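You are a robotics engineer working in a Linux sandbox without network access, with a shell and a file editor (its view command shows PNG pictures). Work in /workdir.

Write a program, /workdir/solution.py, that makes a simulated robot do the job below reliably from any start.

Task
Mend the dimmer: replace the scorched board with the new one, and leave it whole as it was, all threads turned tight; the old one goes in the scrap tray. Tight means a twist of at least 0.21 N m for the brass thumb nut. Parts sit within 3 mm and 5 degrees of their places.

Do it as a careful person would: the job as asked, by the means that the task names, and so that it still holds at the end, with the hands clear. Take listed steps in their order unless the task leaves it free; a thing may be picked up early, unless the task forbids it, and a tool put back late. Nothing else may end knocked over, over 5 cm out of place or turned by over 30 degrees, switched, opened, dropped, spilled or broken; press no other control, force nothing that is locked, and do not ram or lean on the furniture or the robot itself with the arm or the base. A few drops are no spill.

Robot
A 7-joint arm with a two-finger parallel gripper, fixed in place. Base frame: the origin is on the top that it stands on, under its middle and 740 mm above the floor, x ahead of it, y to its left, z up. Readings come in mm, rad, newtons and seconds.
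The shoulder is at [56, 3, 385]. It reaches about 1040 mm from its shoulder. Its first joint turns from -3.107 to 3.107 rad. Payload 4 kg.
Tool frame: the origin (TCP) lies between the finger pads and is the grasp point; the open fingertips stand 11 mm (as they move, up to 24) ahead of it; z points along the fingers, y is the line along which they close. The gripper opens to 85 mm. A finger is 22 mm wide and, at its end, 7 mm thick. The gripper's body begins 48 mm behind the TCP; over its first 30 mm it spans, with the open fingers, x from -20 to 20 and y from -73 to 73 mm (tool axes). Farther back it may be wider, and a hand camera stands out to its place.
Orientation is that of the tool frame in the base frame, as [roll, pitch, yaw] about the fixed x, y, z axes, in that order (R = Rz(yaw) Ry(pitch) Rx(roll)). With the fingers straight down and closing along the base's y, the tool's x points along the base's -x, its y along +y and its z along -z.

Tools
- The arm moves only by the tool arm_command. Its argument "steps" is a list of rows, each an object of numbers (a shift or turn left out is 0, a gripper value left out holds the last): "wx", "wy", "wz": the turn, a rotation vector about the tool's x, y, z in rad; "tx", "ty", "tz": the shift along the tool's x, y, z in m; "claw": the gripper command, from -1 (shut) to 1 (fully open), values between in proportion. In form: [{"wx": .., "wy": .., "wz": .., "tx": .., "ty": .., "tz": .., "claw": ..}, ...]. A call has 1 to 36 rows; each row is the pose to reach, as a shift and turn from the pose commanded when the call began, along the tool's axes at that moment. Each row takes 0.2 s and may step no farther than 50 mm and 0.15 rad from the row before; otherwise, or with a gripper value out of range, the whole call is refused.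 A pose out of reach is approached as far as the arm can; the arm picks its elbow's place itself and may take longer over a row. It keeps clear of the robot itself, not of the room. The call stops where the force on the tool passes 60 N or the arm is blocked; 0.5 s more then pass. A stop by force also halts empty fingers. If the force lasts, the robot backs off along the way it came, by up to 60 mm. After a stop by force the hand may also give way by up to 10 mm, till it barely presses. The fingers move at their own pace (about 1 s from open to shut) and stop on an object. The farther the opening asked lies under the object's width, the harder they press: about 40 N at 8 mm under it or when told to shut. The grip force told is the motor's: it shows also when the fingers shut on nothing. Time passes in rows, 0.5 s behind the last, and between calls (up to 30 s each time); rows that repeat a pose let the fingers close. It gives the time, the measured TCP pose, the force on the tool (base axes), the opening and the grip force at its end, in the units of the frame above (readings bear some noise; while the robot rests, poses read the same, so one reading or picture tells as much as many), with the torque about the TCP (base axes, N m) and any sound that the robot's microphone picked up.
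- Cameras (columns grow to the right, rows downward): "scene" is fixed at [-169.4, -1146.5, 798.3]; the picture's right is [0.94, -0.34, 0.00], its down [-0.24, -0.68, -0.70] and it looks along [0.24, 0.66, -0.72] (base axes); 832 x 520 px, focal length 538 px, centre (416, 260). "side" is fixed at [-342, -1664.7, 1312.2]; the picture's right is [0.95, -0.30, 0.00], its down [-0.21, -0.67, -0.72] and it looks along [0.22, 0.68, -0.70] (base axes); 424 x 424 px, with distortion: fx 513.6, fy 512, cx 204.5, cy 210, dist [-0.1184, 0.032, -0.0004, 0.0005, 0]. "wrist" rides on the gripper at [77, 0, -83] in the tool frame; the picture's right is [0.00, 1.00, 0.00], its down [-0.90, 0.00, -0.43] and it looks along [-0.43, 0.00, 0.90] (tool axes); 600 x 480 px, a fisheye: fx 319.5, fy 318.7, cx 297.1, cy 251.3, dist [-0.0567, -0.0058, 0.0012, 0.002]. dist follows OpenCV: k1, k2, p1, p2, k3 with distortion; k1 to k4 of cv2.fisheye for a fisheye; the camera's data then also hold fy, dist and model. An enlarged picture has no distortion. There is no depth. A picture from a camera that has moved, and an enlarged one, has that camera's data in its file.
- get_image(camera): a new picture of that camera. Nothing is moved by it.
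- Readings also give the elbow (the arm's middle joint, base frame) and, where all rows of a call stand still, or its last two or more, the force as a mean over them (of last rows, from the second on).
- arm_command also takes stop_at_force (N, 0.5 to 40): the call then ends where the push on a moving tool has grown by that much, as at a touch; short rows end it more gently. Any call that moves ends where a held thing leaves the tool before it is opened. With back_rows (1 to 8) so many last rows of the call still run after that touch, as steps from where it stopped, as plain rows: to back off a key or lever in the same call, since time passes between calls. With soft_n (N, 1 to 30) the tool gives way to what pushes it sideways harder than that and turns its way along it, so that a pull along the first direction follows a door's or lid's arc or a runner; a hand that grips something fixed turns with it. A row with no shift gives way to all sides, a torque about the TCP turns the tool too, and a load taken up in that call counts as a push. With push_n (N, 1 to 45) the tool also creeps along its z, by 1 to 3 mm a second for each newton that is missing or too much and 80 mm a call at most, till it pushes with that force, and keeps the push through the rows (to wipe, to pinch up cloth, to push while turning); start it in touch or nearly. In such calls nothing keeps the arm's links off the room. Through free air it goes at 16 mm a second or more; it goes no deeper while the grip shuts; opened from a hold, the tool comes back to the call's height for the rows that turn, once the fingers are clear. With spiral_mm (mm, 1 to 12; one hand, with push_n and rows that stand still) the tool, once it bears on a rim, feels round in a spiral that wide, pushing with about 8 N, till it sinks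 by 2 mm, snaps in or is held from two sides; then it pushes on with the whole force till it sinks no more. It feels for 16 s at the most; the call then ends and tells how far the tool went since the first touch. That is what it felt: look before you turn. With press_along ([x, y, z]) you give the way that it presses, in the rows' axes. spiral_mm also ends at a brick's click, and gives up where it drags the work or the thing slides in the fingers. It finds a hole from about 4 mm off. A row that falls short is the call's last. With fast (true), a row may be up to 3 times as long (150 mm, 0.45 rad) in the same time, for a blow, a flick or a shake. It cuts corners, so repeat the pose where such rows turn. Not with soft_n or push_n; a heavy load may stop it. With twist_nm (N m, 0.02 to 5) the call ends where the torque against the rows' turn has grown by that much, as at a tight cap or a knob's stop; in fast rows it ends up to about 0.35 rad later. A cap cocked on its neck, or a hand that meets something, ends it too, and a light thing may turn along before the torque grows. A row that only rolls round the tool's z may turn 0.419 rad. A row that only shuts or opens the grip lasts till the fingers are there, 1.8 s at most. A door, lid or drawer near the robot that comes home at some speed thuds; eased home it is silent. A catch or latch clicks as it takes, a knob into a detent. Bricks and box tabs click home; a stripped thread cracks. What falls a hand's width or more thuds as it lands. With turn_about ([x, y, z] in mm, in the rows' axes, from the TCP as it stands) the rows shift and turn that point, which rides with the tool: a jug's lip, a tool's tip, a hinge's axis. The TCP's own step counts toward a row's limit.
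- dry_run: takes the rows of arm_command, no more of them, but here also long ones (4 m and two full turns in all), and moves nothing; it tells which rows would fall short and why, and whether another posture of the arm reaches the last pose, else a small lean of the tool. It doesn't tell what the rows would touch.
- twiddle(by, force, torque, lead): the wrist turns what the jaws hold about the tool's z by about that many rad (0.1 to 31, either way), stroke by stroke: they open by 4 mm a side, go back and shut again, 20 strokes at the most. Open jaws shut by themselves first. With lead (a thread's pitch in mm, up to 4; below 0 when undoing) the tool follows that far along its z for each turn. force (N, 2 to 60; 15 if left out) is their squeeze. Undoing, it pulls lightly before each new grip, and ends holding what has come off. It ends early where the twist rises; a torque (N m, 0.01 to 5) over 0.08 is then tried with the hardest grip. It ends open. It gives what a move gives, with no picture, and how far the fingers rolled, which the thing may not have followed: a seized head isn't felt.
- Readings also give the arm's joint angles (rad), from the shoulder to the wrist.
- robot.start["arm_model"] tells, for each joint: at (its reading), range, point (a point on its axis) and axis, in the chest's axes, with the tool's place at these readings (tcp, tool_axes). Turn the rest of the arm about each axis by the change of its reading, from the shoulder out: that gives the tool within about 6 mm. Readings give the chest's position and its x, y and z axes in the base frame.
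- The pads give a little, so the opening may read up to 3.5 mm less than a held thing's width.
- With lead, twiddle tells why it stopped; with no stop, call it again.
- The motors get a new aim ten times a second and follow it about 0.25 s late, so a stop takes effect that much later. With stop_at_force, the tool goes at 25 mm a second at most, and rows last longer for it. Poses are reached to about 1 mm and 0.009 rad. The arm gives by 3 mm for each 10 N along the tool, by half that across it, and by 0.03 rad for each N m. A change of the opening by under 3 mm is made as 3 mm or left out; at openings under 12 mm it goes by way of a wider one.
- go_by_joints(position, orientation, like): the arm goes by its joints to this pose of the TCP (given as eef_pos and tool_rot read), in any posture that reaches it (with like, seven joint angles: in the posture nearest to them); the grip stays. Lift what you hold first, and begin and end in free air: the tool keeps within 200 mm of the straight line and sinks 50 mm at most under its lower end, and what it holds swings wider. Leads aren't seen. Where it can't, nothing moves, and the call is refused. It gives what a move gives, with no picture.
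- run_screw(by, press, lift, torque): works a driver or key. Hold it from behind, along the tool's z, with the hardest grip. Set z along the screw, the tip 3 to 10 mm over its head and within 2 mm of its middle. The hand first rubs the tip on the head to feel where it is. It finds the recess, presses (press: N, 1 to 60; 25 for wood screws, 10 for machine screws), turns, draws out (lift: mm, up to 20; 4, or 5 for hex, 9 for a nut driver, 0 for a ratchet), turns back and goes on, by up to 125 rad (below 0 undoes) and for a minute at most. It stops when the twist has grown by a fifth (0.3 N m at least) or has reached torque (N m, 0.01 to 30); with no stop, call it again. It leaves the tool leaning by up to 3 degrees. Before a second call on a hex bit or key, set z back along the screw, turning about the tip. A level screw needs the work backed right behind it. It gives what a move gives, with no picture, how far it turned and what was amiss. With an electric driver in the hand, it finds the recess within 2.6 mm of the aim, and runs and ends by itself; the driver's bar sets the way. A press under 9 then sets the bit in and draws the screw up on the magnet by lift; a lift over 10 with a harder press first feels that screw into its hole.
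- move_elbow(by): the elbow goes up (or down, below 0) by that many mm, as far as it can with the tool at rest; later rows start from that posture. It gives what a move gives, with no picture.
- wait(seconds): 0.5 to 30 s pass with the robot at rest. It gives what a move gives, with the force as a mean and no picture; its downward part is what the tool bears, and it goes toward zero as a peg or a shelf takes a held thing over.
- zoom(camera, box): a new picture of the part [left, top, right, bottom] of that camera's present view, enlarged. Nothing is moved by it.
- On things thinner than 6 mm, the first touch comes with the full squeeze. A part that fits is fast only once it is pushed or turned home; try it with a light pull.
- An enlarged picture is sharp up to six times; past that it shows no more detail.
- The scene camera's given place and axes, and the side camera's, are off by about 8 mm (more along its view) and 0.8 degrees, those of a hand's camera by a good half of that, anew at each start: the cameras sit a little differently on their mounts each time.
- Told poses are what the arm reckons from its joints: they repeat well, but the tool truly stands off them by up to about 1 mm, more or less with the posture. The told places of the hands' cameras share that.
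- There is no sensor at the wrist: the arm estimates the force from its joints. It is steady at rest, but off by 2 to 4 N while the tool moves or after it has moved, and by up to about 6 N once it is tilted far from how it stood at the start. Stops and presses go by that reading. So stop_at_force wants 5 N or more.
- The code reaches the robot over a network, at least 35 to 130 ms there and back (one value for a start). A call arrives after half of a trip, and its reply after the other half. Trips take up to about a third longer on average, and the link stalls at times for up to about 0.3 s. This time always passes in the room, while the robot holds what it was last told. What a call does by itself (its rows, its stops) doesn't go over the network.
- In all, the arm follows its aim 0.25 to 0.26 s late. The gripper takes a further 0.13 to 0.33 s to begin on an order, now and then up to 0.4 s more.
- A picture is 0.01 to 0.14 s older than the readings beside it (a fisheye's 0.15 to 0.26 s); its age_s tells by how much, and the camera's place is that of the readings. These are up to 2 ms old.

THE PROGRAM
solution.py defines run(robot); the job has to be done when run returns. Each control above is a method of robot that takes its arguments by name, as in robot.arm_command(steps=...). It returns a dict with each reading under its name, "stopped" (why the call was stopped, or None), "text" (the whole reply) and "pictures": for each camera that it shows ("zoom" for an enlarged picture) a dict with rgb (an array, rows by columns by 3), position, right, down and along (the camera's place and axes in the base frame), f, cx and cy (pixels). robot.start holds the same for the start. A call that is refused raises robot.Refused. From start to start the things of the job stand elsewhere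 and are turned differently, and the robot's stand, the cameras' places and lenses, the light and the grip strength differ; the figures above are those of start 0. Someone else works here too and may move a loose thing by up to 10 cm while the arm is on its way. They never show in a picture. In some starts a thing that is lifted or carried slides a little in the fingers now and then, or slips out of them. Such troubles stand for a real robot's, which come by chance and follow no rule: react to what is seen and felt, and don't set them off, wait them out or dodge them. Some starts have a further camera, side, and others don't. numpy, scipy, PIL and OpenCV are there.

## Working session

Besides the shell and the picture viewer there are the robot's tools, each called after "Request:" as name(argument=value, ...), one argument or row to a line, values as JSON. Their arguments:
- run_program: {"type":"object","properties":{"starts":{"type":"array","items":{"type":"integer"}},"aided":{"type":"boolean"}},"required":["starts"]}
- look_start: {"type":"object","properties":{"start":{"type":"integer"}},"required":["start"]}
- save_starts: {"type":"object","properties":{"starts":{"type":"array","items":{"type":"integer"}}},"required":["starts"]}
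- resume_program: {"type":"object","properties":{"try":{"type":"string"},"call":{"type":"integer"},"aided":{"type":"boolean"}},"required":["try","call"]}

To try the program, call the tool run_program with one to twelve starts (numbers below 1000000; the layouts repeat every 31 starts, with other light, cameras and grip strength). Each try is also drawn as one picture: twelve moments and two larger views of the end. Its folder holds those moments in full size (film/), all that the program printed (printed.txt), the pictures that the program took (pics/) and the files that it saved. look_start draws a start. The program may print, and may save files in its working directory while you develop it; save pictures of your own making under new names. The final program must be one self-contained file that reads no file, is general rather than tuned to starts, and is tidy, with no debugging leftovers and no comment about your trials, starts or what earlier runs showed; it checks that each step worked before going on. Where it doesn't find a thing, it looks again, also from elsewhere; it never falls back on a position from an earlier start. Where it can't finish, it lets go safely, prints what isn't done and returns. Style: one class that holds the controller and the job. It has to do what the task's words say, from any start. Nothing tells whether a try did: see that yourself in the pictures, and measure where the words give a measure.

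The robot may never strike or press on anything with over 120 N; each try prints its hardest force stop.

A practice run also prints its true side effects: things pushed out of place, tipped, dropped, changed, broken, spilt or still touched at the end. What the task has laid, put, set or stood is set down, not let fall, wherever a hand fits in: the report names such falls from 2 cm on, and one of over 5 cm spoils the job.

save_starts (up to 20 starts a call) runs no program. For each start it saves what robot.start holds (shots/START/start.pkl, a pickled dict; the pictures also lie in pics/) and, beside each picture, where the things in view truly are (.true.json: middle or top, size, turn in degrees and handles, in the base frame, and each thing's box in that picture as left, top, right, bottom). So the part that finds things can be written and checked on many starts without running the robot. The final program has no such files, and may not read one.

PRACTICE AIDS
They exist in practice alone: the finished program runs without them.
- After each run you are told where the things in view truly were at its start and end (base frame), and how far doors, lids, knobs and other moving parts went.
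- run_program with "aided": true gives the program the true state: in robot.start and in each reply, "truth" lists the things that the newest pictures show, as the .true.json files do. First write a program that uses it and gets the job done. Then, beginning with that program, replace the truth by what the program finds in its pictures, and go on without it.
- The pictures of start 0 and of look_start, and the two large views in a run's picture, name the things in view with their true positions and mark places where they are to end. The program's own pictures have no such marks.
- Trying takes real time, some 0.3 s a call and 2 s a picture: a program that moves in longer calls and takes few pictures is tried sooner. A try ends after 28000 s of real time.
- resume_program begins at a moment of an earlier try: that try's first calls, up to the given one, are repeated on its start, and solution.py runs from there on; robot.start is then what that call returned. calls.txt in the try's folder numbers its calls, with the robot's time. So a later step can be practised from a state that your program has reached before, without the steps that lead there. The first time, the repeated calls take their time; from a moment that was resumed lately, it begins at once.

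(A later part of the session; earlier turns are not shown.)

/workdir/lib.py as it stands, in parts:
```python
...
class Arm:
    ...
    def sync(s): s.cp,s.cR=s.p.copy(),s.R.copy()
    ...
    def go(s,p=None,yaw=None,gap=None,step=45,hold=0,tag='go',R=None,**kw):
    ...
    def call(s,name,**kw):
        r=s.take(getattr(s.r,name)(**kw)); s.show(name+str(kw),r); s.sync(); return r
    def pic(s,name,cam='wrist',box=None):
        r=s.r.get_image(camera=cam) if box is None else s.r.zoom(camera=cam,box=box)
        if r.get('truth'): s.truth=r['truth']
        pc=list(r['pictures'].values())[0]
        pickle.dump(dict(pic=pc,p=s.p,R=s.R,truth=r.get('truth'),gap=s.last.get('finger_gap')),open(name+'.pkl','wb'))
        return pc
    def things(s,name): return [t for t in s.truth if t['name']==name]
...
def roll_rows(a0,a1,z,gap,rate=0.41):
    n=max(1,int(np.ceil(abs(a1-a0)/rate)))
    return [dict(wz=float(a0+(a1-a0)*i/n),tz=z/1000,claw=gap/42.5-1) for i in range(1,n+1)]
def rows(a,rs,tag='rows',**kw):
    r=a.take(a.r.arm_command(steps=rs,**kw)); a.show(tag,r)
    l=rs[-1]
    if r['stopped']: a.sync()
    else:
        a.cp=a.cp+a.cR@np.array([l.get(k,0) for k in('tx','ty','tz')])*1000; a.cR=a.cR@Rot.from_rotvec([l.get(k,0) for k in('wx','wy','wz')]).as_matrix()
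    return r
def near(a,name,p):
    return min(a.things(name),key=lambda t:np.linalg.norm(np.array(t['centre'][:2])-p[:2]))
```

```bash
cd /workdir && ls && cat lib.py && cat vis.py && cat solution.py && nproc && free -g
```

```text
__pycache__
grid.py
kin.py
lib.py
mont.py
pics
runs
shots
solution.py
start0
t1.py
t2.py
t3.py
t4.py
v
vis.py
import numpy as np, pickle, os, time
T0=time.time()
from scipy.spatial.transform import Rotation as Rot
def down(yaw):
    c,s=np.cos(yaw),np.sin(yaw)
    return np.array([[c,s,0],[s,-c,0],[0,0,-1.0]])
def wrap(a): return (a+np.pi)%(2*np.pi)-np.pi
class Arm:
    def __init__(s,robot):
        s.r=robot; s.claw=None; s.log=[]; s.n=0
        st=robot.start
        if 'eef_pos' not in st: st=robot.wait(seconds=0.5)
        s.take(st); s.sync(); s.truth=robot.start.get('truth')
    def take(s,r):
        s.last=r
        if 'eef_pos' in r:
            s.p=np.array(r['eef_pos'],float); s.R=Rot.from_euler('xyz',r['tool_rot']).as_matrix(); s.q=np.array(r['joint angles'])
        if r.get('truth'): s.truth=r['truth']
        return r
    def sync(s): s.cp,s.cR=s.p.copy(),s.R.copy()
    @property
    def yaw(s): return np.arctan2(s.R[1,0],s.R[0,0])
    def show(s,tag,r):
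        t=r['text'].split('\n')
        ex=[x for x in t if not x.startswith(("joints allow",'time','eef_pos','tool_rot','force:','torque:','finger_gap','grip_force','joint angles','elbow','chest'))]
        print("[%.0f]"%(time.time()-T0),tag,"t",r.get('time'),'p',r.get('eef_pos'),'rot',r.get('tool_rot'),'F',r.get('force'),'T',r.get('torque'),'gap',r.get('finger_gap'),r.get('grip_force'),'q',r.get('joint angles'),'stop',str(r.get('stopped'))[:50],[e[:90] for e in ex if not e.startswith('stopped in')])
    def go(s,p=None,yaw=None,gap=None,step=45,hold=0,tag='go',R=None,**kw):
        p=s.cp.copy() if p is None else np.array(p,float)
        if R is None: R=s.cR if yaw is None else down(yaw)
        rv=Rot.from_matrix(s.cR.T@R).as_rotvec()
        if yaw is not None:
            az0=np.arctan2(s.p[1],s.p[0]-60); az1=np.arctan2(p[1],p[0]-60)
            j=s.q[6]-rv[2]-wrap(az1-az0)
            if abs(j)>np.pi and abs(rv[2])>0.1:
                rv=rv*(1-2*np.pi/np.linalg.norm(rv))
        d=s.cR.T@(p-s.cp)
        n=max(1,int(np.ceil(np.linalg.norm(d)/step)),int(np.ceil(np.linalg.norm(rv)/0.145)))
        if n+hold>36:
            s.go(s.cp+(p-s.cp)/2,R=s.cR@Rot.from_rotvec(rv/2).as_matrix(),gap=gap,step=step,tag=tag+'/2',**kw)
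            return s.go(p,R=R,gap=gap,step=step,hold=hold,tag=tag,**kw)
        rows=[]; p0=s.cp.copy()
        for i in list(range(1,n+1))+[n]*hold:
            f=i/n
            row=dict(zip(('tx','ty','tz','wx','wy','wz'),[float(x) for x in np.r_[d*f/1000,rv*f]]))
            if gap is not None: row['claw']=float(np.clip(gap/42.5-1,-1,1))
            rows.append(row)
        r=s.take(s.r.arm_command(steps=rows,**kw))
        s.cp,s.cR=p,R
        s.show(tag+' want %s'%np.round(p,1),r)
        if r['stopped']:
            u=p-p0; L=np.linalg.norm(u)
            if L>0: s.cp=p0+u*np.clip((s.p-p0)@u/L**2,0,1)
        return r
    def call(s,name,**kw):
        r=s.take(getattr(s.r,name)(**kw)); s.show(name+str(kw),r); s.sync(); return r
    def pic(s,name,cam='wrist',box=None):
        r=s.r.get_image(camera=cam) if box is None else s.r.zoom(camera=cam,box=box)
        if r.get('truth'): s.truth=r['truth']
        pc=list(r['pictures'].values())[0]
        pickle.dump(dict(pic=pc,p=s.p,R=s.R,truth=r.get('truth'),gap=s.last.get('finger_gap')),open(name+'.pkl','wb'))
        return pc
    def things(s,name): return [t for t in s.truth if t['name']==name]
def leaned(yaw,lean,side=0.0):
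    return down(yaw)@Rot.from_rotvec([side,lean,0]).as_matrix()
def dry(a,p,R,tag=''):
    d=a.cR.T@(np.array(p,float)-a.cp)/1000; rv=Rot.from_matrix(a.cR.T@R).as_rotvec()
    r=a.r.dry_run(steps=[dict(zip(('tx','ty','tz','wx','wy','wz'),[float(x) for x in np.r_[d,rv]]))])
    print('dry',tag,np.round(p),{k:v for k,v in r.items() if k not in('pictures','truth','text')}); return r

def roll_rows(a0,a1,z,gap,rate=0.41):
    n=max(1,int(np.ceil(abs(a1-a0)/rate)))
    return [dict(wz=float(a0+(a1-a0)*i/n),tz=z/1000,claw=gap/42.5-1) for i in range(1,n+1)]
def rows(a,rs,tag='rows',**kw):
    r=a.take(a.r.arm_command(steps=rs,**kw)); a.show(tag,r)
    l=rs[-1]
    if r['stopped']: a.sync()
    else:
        a.cp=a.cp+a.cR@np.array([l.get(k,0) for k in('tx','ty','tz')])*1000; a.cR=a.cR@Rot.from_rotvec([l.get(k,0) for k in('wx','wy','wz')]).as_matrix()
    return r
def near(a,name,p):
    return min(a.things(name),key=lambda t:np.linalg.norm(np.array(t['centre'][:2])-p[:2]))
import cv2, numpy as np
from scipy.optimize import least_squares
from scipy.spatial.transform import Rotation

def frame(p=(0,0,0), turn=(0,0,0)):
    T=np.eye(4); T[:3,:3]=Rotation.from_rotvec(turn).as_matrix(); T[:3,3]=p; return T
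def flat(x,y,z,yaw): return frame((x,y,z),(0,0,yaw))
def carry(T,P): return np.asarray(P,float)@T[:3,:3].T+T[:3,3]
def nudge(T,d): return T@frame(d[:3],d[3:])
def heading(T): return np.arctan2(T[1,0],T[0,0])
inv=np.linalg.inv
class View:
    def __init__(s,pic,mount=np.zeros(6)):
        s.pic=pic; s.rgb=pic['rgb'].astype(np.float32)
        s.told=np.eye(4); s.told[:3,:3]=Rotation.from_matrix(np.c_[pic['right'],pic['down'],pic['along']]).as_matrix(); s.told[:3,3]=pic['position']
        s.set_mount(mount); s.smooth=cv2.GaussianBlur(s.rgb,(0,0),0.9)
    def set_mount(s,m): s.pose=nudge(s.told,m); s.eye=s.pose[:3,3]
    def project(s,P):
        c=(P-s.eye)@s.pose[:3,:3]; z=np.maximum(c[...,2],1e-3); xy=c[...,:2]/z[...,None]; p=s.pic
        r=np.maximum(np.linalg.norm(xy,axis=-1),1e-9)
        if p.get('model')=='fisheye':
            t=np.arctan(r); xy=xy*(t*np.polyval([*p['dist'][::-1],1],t*t)/r)[...,None]
        return xy*[p['f'],p.get('fy',p['f'])]+[p['cx']-.5,p['cy']-.5]
    def inside(s,uv,m=0):
        h,w=s.rgb.shape[:2]; return (uv[...,0]>m)&(uv[...,0]<w-1-m)&(uv[...,1]>m)&(uv[...,1]<h-1-m)
def line(a,b,step=3.,trim=1.5):
    a,b=np.array(a,float),np.array(b,float); L=np.linalg.norm(b-a); t=(b-a)/L
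    s=np.linspace(trim,L-trim,max(2,int(L/step))); return np.c_[a+s[:,None]*t,np.tile(t,(len(s),1))]
def rect(x,y,z,l,w,step=3.,trim=1.5):
    c=[(x+i*l/2,y+j*w/2,z) for i,j in((1,-1),(1,1),(-1,1),(-1,-1),(1,-1))]
    return np.vstack([line(a,b,step,trim) for a,b in zip(c,c[1:])])
def ring(x,y,z,d,n=24):
    a=np.arange(n)*2*np.pi/n; return np.c_[x+d/2*np.cos(a),y+d/2*np.sin(a),np.full(n,z),-np.sin(a),np.cos(a),np.zeros(n)]
def edges_near(v,T,E,reach,colour=None):
    P=carry(T,E[:,:3]); uv=v.project(P); t=v.project(carry(T,E[:,:3]+.2*E[:,3:6]))-uv
    t/=np.linalg.norm(t,axis=1)[:,None]+1e-9; n=np.c_[t[:,1],-t[:,0]]
    mm=((P-v.eye)@v.pose[:3,2])/v.pic['f']
    k=int(np.clip(reach/np.median(mm),3,70))+2; s=np.arange(-k,k+1)
    g=(uv[:,None,None]+n[:,None,None]*s[None,:,None,None]+t[:,None,None]*np.arange(-2,3)[None,None,:,None]).astype(np.float32).reshape(len(P),-1,2)
    prof=cv2.remap(v.smooth,g,None,cv2.INTER_LINEAR,borderMode=cv2.BORDER_REPLICATE).reshape(len(P),len(s),5,3).mean(2)
    d=(prof[:,2:]-prof[:,:-2])/2; r=np.linalg.norm(d,axis=2)
    l,m,h=r[:,:-2],r[:,1:-1],r[:,2:]
    pk=(m>l)&(m>=h)&(m>2.0)&v.inside(uv,3)[:,None]
    off=s[2:-2]+0.5*(l-h)/np.minimum(l-2*m+h,-1e-6)
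    st=np.where(pk,m/(m+6),0); o=np.argsort(-st,axis=1)[:,:5]
    return uv,n,mm,np.take_along_axis(off,o,1)*mm[:,None],np.take_along_axis(st,o,1)
def fit(v,T,E,sig,reach=6.,ret=False):
    sig=np.array(sig,float); T0=T; tot=np.zeros(6)
    for it,rc in enumerate((reach,2.,1.)):
        uv,n,mm,off,st=edges_near(v,T,E,rc*1.3)
        J=np.stack([((v.project(carry(nudge(T,e*h),E[:,:3]))-uv)*n).sum(1)*mm/h for e,h in zip(np.eye(6),[.1]*3+[.001]*3)],1)
        d=np.zeros(6)
        if it==0:
            lever=np.abs(J).max(0); ax=[np.linspace(-1,1,13)*min(reach/lever[i],2.5*sig[i]) if i in np.argsort(-sig*lever)[:3] else [0] for i in range(6)]
            G=np.stack(np.meshgrid(*ax),-1).reshape(-1,6); w=reach/6
            sc=(st[None]*np.exp(-.5*((off[None]-(G@J.T)[:,:,None])/w)**2)).max(2).sum(1); d=G[sc.argmax()]
        for w in ((reach/6,reach/6,reach/9,.5) if it==0 else (.5,.4,.3,.3)):
            w=max(w,.6*np.median(mm))
            e=off-(J@d)[:,None]; a=st*np.exp(-.5*(e/w)**2); j=a.argmax(1); i=np.arange(len(j)); W=a[i,j]/.4**2
            d=d+np.linalg.solve(J.T@(J*W[:,None])+np.diag(1/sig**2),J.T@(W*e[i,j])-(tot+d)/sig**2)
        tot+=d; T=nudge(T,d)
    good=(st[i,j]>0)&(np.abs(e[i,j])<max(.5,1.2*np.median(mm)))
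    q=good.sum()/max(1,v.inside(uv,3).sum())
    if ret: return T,q,(E[good,:3],(uv+n*(off[i,j]/mm)[:,None])[good],n[good]*mm[good,None]),good
    return T,q
def draw(v,T,E,good=None,scale=1.5):
    im=cv2.resize(np.ascontiguousarray(v.pic['rgb'][:,:,::-1]),None,fx=scale,fy=scale,interpolation=cv2.INTER_CUBIC)
    for k,u in enumerate(v.project(carry(T,E[:,:3]))):
        if np.abs(u).max()<5000: cv2.circle(im,tuple(int(x) for x in ((u+.5)*scale-.5)*16),16,(255,0,255) if good is None or good[k] else (0,0,255),-1,cv2.LINE_AA,4)
    return im
import sys,os; sys.path.insert(0,'/workdir')
from lib import *
from vis import View,flat,carry,rect
def shot(a,name,P):
    c=a.w; v=View(dict(c,position=a.p+a.R@a.off[0],right=a.R@a.off[1],down=a.R@a.off[2],along=a.R@a.off[3]))
    uv=v.project(P); lo=np.clip(uv.min(0)-10,0,[600,480]); hi=np.clip(uv.max(0)+10,0,[600,480])
    a.pic(name,box=[int(x) for x in np.r_[lo,hi]])
def run(robot):
    a=Arm(robot); c=a.w=robot.start['pictures']['wrist']
    a.off=[a.R.T@(c['position']-a.p)]+[a.R.T@c[k] for k in('right','down','along')]
    ch=a.things('dimmer chassis')[0]; c=np.array(ch['centre']); yaw=np.radians(ch['yaw'])
    az=np.arctan2(c[1],c[0]-60); P=carry(flat(c[0],c[1],0,yaw),rect(0,0,100,240,96)[:,:3])
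    a.go([c[0],c[1],350],az); a.pic('w')
    k=0
    for dy,back,side,z in ((-2.2,20,0,200),(-1.1,20,0,200),(0,20,0,200),(1.1,20,0,200),(2.2,20,0,200),(1.1,20,70,200),(1.1,20,-70,200),(0,0,0,290),(0,20,0,155)):
        y=az+dy; p=np.array([c[0],c[1],z])+down(y)@[-back,side,0]
        a.go(p,y); shot(a,'a%d'%k,P); a.call('wait',seconds=0.5); shot(a,'b%d'%k,P); k+=1
    ch=a.things('new board')[0]; c=np.array(ch['centre']); yaw=np.radians(ch['yaw'])
    az=np.arctan2(c[1],c[0]-60); P=carry(flat(c[0],c[1],0,yaw),rect(0,0,10,170,70)[:,:3])
    a.go(a.cp+[0,0,50])
    for k,dy in enumerate((-1.6,0,1.6)):
        y=az+dy; p=np.array([c[0],c[1],150])+down(y)@[-20,0,0]
        a.go(p+[0,0,40],y); a.go(p,hold=2); shot(a,'n%d'%k,P); a.go(p+[0,0,40])
2
               total        used        free      shared  buff/cache   available
Mem:               3           0           3           0           0           3
Swap:              0           0           0
```

```bash
cd /workdir && cat t2.py t4.py kin.py mont.py; ls shots/0 shots/0/pics; cat shots/0/pics/*scene*.true.json | head -150
```

```text
from vis import *
import pickle
from mont import mont
L=lambda f:pickle.load(open('runs/'+f+'.pkl','rb'))
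M=np.array([.711,-2.983,2.749,-.0052,-.0192,-.0041])
V=lambda f:View(L(f)['pic'],M)
T=flat(396.45,60,0,np.radians(-29.4))
def plan(v,T,z,xr,yr,k=5):
    X,Y=np.meshgrid(np.arange(xr[0],xr[1],1/k),np.arange(yr[1],yr[0],-1/k))
    uv=v.project(carry(T,np.stack([X,Y,np.full_like(X,z)],-1))).astype(np.float32)
    im=np.ascontiguousarray(cv2.remap(v.pic['rgb'],uv,None,cv2.INTER_CUBIC)[:,:,::-1])
    for x in range(-150,151,10):
        u=int((x-xr[0])*k); cv2.line(im,(u,0),(u,im.shape[0]),(255,255,0),1) if x%20==0 else 0; cv2.putText(im,str(x),(u+2,12),0,.35,(0,0,255))
    for y in range(-100,101,10):
        u=int((yr[1]-y)*k); cv2.line(im,(0,u),(im.shape[1],u),(255,255,0),1) if y%20==0 else 0; cv2.putText(im,str(y),(2,u-2),0,.35,(0,0,255))
    return im
if __name__=='__main__':
    a,b=V('007_start4/z6'),V('007_start4/z7')
    ims=[plan(v,T,z,(-100,100),(-36,36),4.5) for z in (36,44,53) for v in (a,b)]
    cv2.imwrite('v/a.png',np.vstack([np.hstack(ims[i:i+2]) for i in (0,2,4)]))
from vis import *
import pickle,glob,sys
np.set_printoptions(suppress=True,linewidth=200)
E=np.vstack([rect(0,0,95,230,86),ring(94,0,111,29.5),ring(-94,0,111,29.5)])
for run in sorted(glob.glob('runs/01[123]_*')):
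  L=lambda f:pickle.load(open(run+'/'+f+'.pkl','rb'))
  ch=[t for t in L('w')['truth'] if t['name']=='dimmer chassis'][0]
  T=flat(*ch['centre'][:2],0,np.radians(ch['yaw'])); print(run,ch['centre'],ch['yaw'])
  for pre in 'ab':
    ds=[L(pre+'%d'%i) for i in range(9)]; vs=[View(d['pic']) for d in ds]; obs=[]
    for v in vs:
        T1,q,o,g=fit(v,T,E,[8,8,5,.01,.01,.02],10,True); obs.append(o)
    def res(x):
        out=[]
        for v,(P,uv,n) in zip(vs,obs):
            v.set_mount(x[:6]); out.append(((v.project(carry(nudge(T,x[6:12]),P))-uv)*n).sum(1))
        return out
    r=least_squares(lambda x:np.r_[np.concatenate(res(x)),x[8]/1,x[9:11]/.002],np.zeros(12),x_scale=[1,1,1,.003,.003,.003]*2,loss='soft_l1',f_scale=.3)
    print(pre,np.round(r.x,4),[round(float(np.std(e)),2) for e in res(r.x)]); Tg=nudge(T,r.x[6:])
    if pre=='b':
      for v,d in zip(vs,ds):
        T1,q,o,g=fit(v,Tg,E,[8,8,1,.003,.003,.02],3,True); D=inv(Tg)@T1
        Tt=np.eye(4);Tt[:3,:3]=d['R'];Tt[:3,3]=d['p']; C=inv(Tt)@v.told
        print('  ',np.round(carry(D,[0,0,95])-[0,0,95],2),np.round(Rotation.from_matrix(D[:3,:3]).as_rotvec(),4),round(q,2),'rms %.2f'%np.std(((v.project(carry(T1,o[0]))-o[1])*o[2]).sum(1)),np.round(C[:3,3],1),np.round(Rotation.from_matrix(C[:3,:3]).as_rotvec(),4))
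import numpy as np,pickle,json
from scipy.spatial.transform import Rotation as Rot
def fk(m,q,chest):
    P=np.array(m['point']);A=np.array(m['axis']);A=A/np.linalg.norm(A,axis=1)[:,None];R=np.eye(3);t=np.zeros(3);pts=[]
    for i in range(7):
        pts.append(R@P[i]+t+chest)
        Ri=Rot.from_rotvec(A[i]*(q[i]-m['at'][i])).as_matrix()
        t=t+R@(P[i]-Ri@P[i]);R=R@Ri
    return R@np.array(m['tcp'])+t+chest,R@np.array(m['tool_axes']).T,pts
if __name__=='__main__':
  for s in range(31):
    d=pickle.load(open(f'shots/{s}/start.pkl','rb'));m=d['arm_model'];ch=np.array(d['chest position'])
    t=json.load(open(f'shots/{s}/pics/000_scene.true.json'))['things']
    b=np.array(m['point'][0][:2])
    rad=lambda n:[int(np.linalg.norm(np.array(x.get('centre',x.get('top')))[:2]-b)) for x in t if x['name']==n]
    rel=lambda n:[int((x['yaw']-np.degrees(np.arctan2(*(np.array(x.get('centre',x.get('top')))[:2]-b)[::-1]))+180)%360-180) for x in t if x['name']==n]
    print(s,b,'nuts',rad('brass thumb nut'),rel('dimmer chassis'),'board',rad('new board'),rel('new board'),'tray',rad('scrap'),rel('scrap'))
  for q4 in (0.035,0.2,0.4,0.6,2.3,2.4,2.53):
    p,R,pts=fk(m,[0,0.5,0,q4,0,0.5,0],ch); print(q4,np.linalg.norm(pts[5]-pts[1]),np.round(pts[5]),np.round(pts[1]))
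import sys,pickle,cv2,numpy as np
def load(f):
    if f.endswith('.png'): return cv2.imread(f)
    return np.ascontiguousarray(pickle.load(open(f,'rb'))['pic']['rgb'][:,:,::-1])
def mont(ims,cols,out,w=600):
    h=max(int(i.shape[0]*w/i.shape[1]) for i in ims)
    T=[]
    for i in ims:
        j=cv2.resize(i,(w,int(i.shape[0]*w/i.shape[1])),interpolation=cv2.INTER_AREA); t=np.zeros((h,w,3),np.uint8); t[:j.shape[0]]=j; T.append(t)
    while len(T)%cols: T.append(np.zeros((h,w,3),np.uint8))
    cv2.imwrite(out,np.vstack([np.hstack(T[k:k+cols]) for k in range(0,len(T),cols)]))
if __name__=='__main__':
    d=sys.argv[1]; cols=int(sys.argv[2]); w=int(sys.argv[3])
    mont([load(d+'/'+n+('' if n.endswith('.png') else '.pkl')) for n in sys.argv[4:]],cols,'/workdir/v/a.png',w)
shots/0:
pics
start.pkl

shots/0/pics:
000_scene.json
000_scene.png
000_scene.true.json
000_side.json
000_side.png
000_side.true.json
000_wrist.json
000_wrist.png
000_wrist.true.json
{"time_s": 0.0, "things": [{"name": "dimmer chassis", "centre": [43.0, -326.0, 57.0], "size": [250.0, 116.0, 113.0], "yaw": -61.0, "tilt": 0, "foot_top_z": [0.0, 113.0], "box": [311, 175, 431, 276]}, {"name": "new board", "centre": [237.0, -263.0, 24.0], "size": [150.0, 50.0, 49.0], "yaw": -89.0, "tilt": 0, "foot_top_z": [0.0, 49.0], "box": [420, 162, 465, 220]}, {"name": "vented cover", "centre": [43.0, -326.0, 72.0], "size": [230.0, 86.0, 95.0], "yaw": -61.0, "tilt": 0, "foot_top_z": [24.0, 119.0], "box": [315, 170, 425, 263]}, {"name": "brass thumb nut", "centre": [-3.0, -244.0, 103.0], "size": [30.0, 30.0, 16.0], "yaw": -61.0, "tilt": 0, "foot_top_z": [95.0, 111.0], "box": [329, 172, 343, 185]}, {"name": "brass thumb nut", "centre": [89.0, -408.0, 103.0], "size": [30.0, 30.0, 16.0], "yaw": -61.0, "tilt": 0, "foot_top_z":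 [95.0, 111.0], "box": [395, 211, 410, 225]}, {"name": "scrap", "top": [160.0, -775.0, 4.0], "size": [204.0, 104.0], "yaw": -101.0}]}
```

```bash
cd /workdir && python3 mont.py shots 3 660 0/pics/000_scene.png 3/pics/000_scene.png 7/pics/000_scene.png 9/pics/000_scene.png 22/pics/000_scene.png 23/pics/000_scene.png 14/pics/000_scene.png 19/pics/000_scene.png 25/pics/000_scene.png && cp v/a.png v/b.png && python3 mont.py runs 4 480 011_start15/w 011_start25/w 011_start9/w 011_start9/b2 011_start15/n0 011_start15/n1 011_start25/n1 011_start9/n2 007_start4/z1 007_start4/w3 006_start4/w5 010_start4/b1w 010_start4/c0 006_start4/z0 006_start4/z3 010_start4/b2
```

```text
(no output)
```

View /workdir/v/b.png

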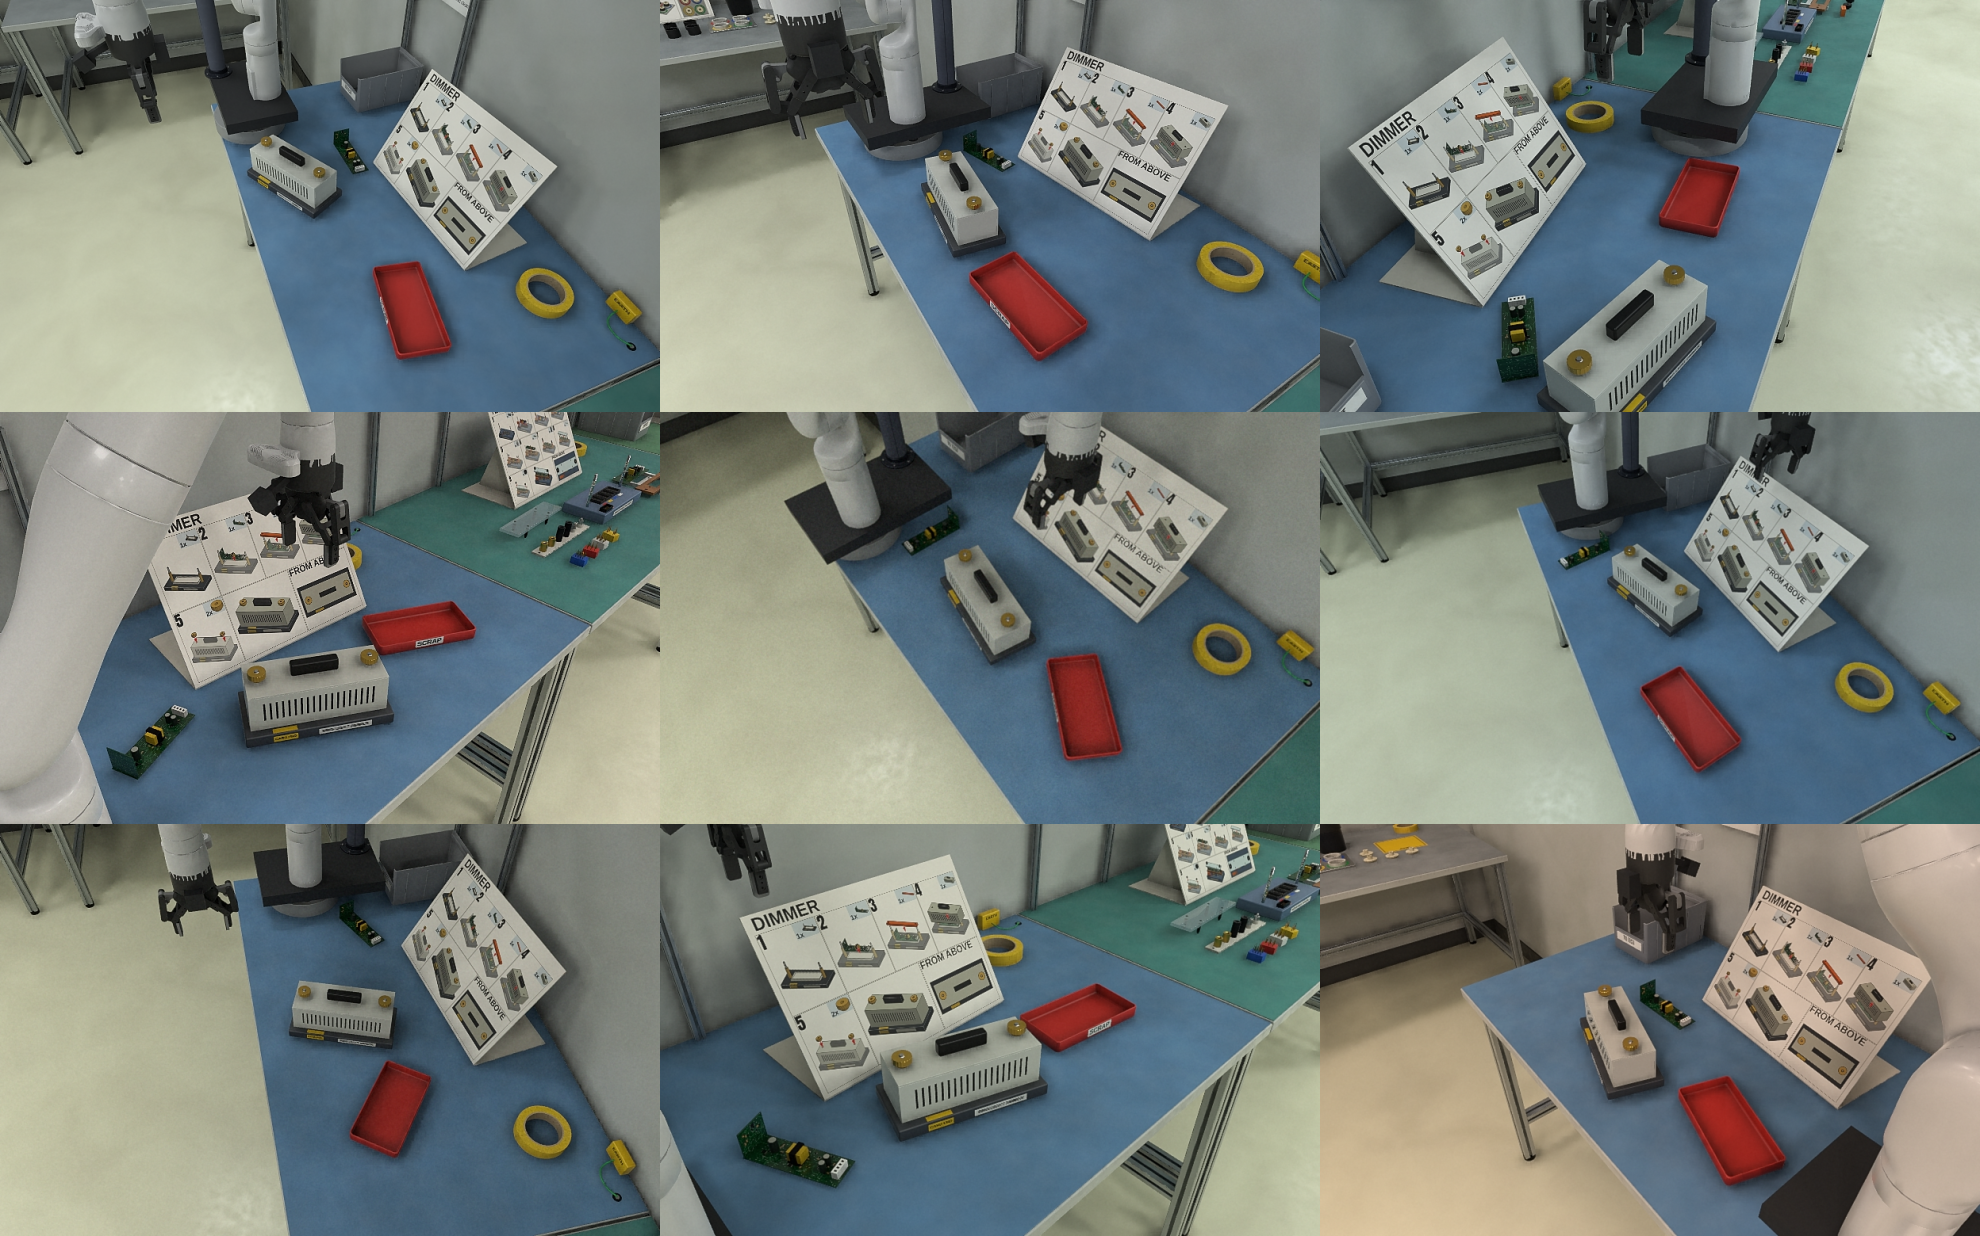

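View /workdir/v/a.png

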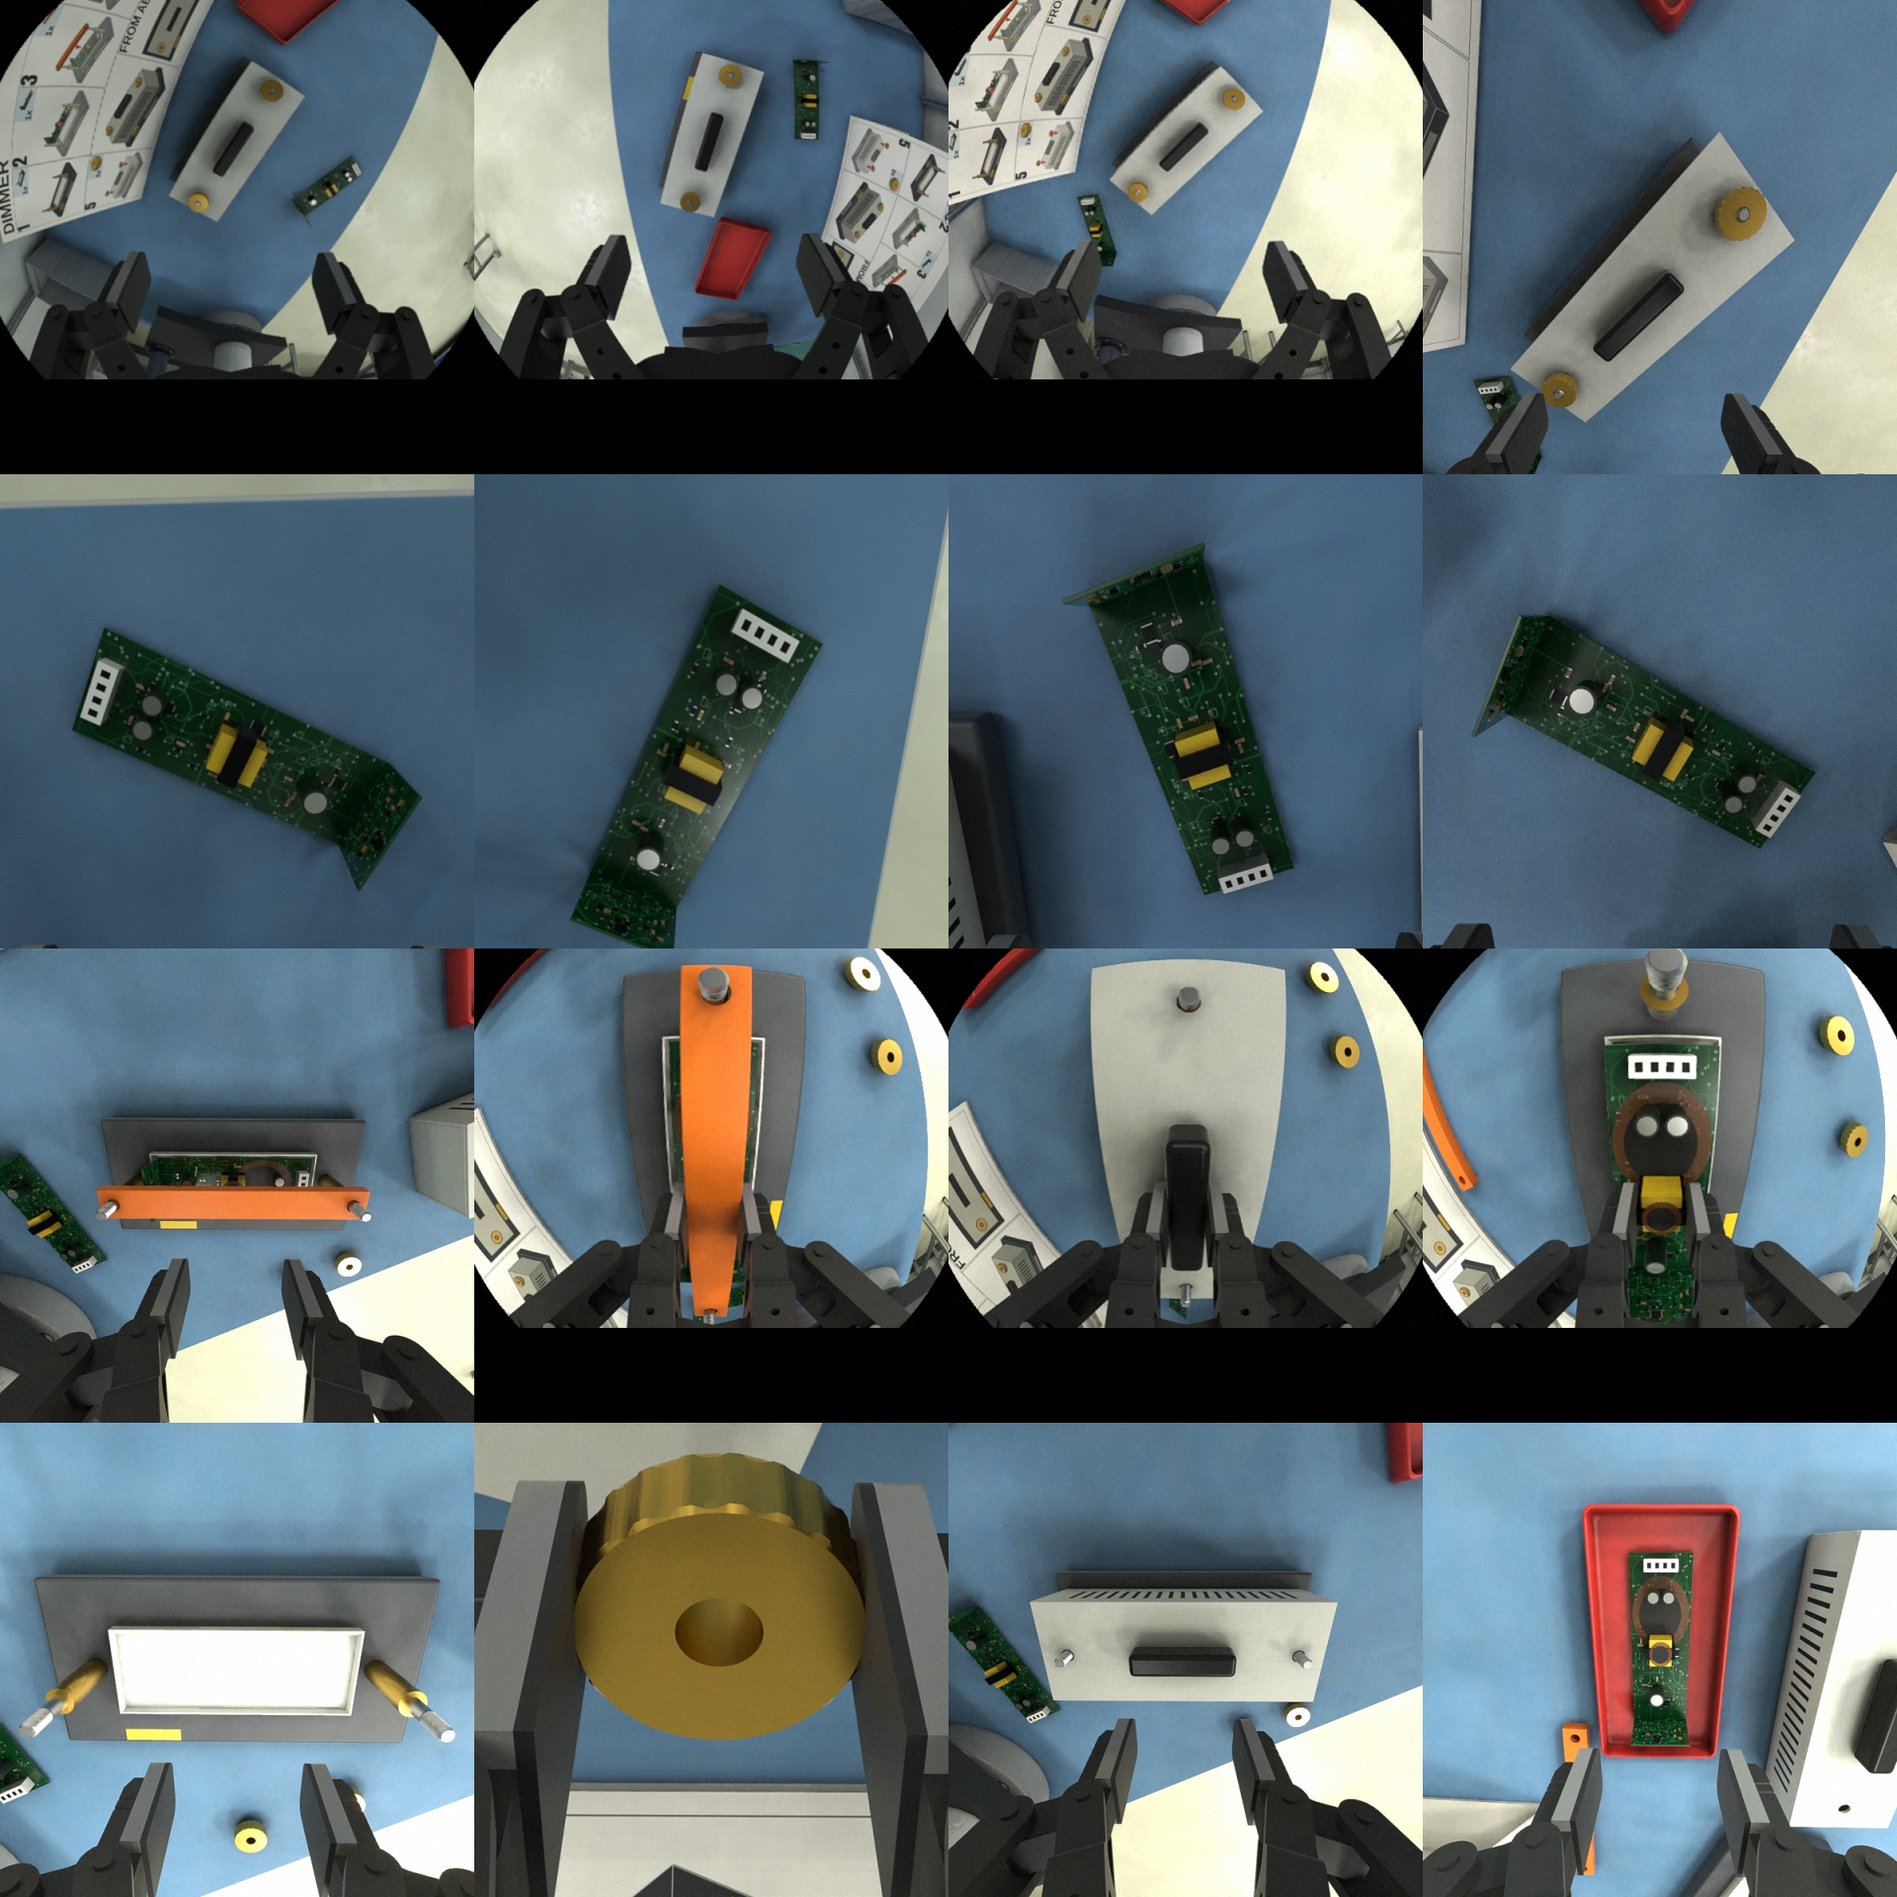

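```bash
cd /workdir && cat > solution.py <<'EOF'
import sys,os; sys.path.insert(0,'/workdir')
from lib import *
import builtins
def run(robot):
    log=open('log.txt','w'); P=builtins.print
    builtins.print=lambda *x,**k:P(*x,file=log,flush=True)
    try: body(robot)
    finally: builtins.print=P
def body(robot):
    a=Arm(robot)
    nuts=a.things('brass thumb nut'); c=np.array(min(nuts,key=lambda t:abs(np.hypot(t['centre'][0]-60,t['centre'][1])-450))['centre'],float)
    az=np.arctan2(c[1],c[0]-60)
    def st(n): a.pic(n); print('   NUT',near(a,'brass thumb nut',c))
    a.go([c[0],c[1],350],az); a.go([c[0],c[1],160],az-2.3,gap=42); st('p0')
    a.go([c[0],c[1],121.5],hold=1)
    for k in range(9):
        rows(a,[dict(claw=-1)]+roll_rows(0,-4.6,0,0)+([dict(wz=-4.6,claw=38/42.5-1)]+roll_rows(-4.6,0,-0.9,38) if k<8 else []))
        if k>5: st('u%d'%k)
    a.go(a.cp+[0,0,20],step=5,stop_at_force=6); st('off')
    a.go(None,az); a.go(None,az+2.3); a.go(a.cp+[0.6,0.5,0],hold=2); st('above')
    a.go(a.cp-[0,0,25],step=3,stop_at_force=5); st('touch')
    a.call('wait',seconds=0.5)
    rows(a,roll_rows(0,4.6,0,0),push_n=5,twist_nm=0.15); st('s0'); a.sync()
    a.go(None,gap=38); st('s0b')
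    a.go(None,az); a.go(None,az+2.3)
    for k in range(7):
        rows(a,[dict(claw=22/42.5-1)]+[dict(r,tz=0.0009*r['wz']/4.6) for r in roll_rows(0,4.6,0,22)]+[dict(wz=4.6,tz=.0009,claw=38/42.5-1)]+roll_rows(4.6,0,0.9,38),twist_nm=0.15); st('s%d'%(k+1))
        if a.last['stopped']: break
    r=a.call('twiddle',by=12,force=15,lead=1.25,torque=0.35); print(r['text']); st('t1')
    r=a.call('twiddle',by=3,force=15,lead=1.25,torque=0.35); print(r['text']); st('t2')
    a.go(a.cp+[0,0,60]); st('end')
EOF
```

```text
(no output)
```

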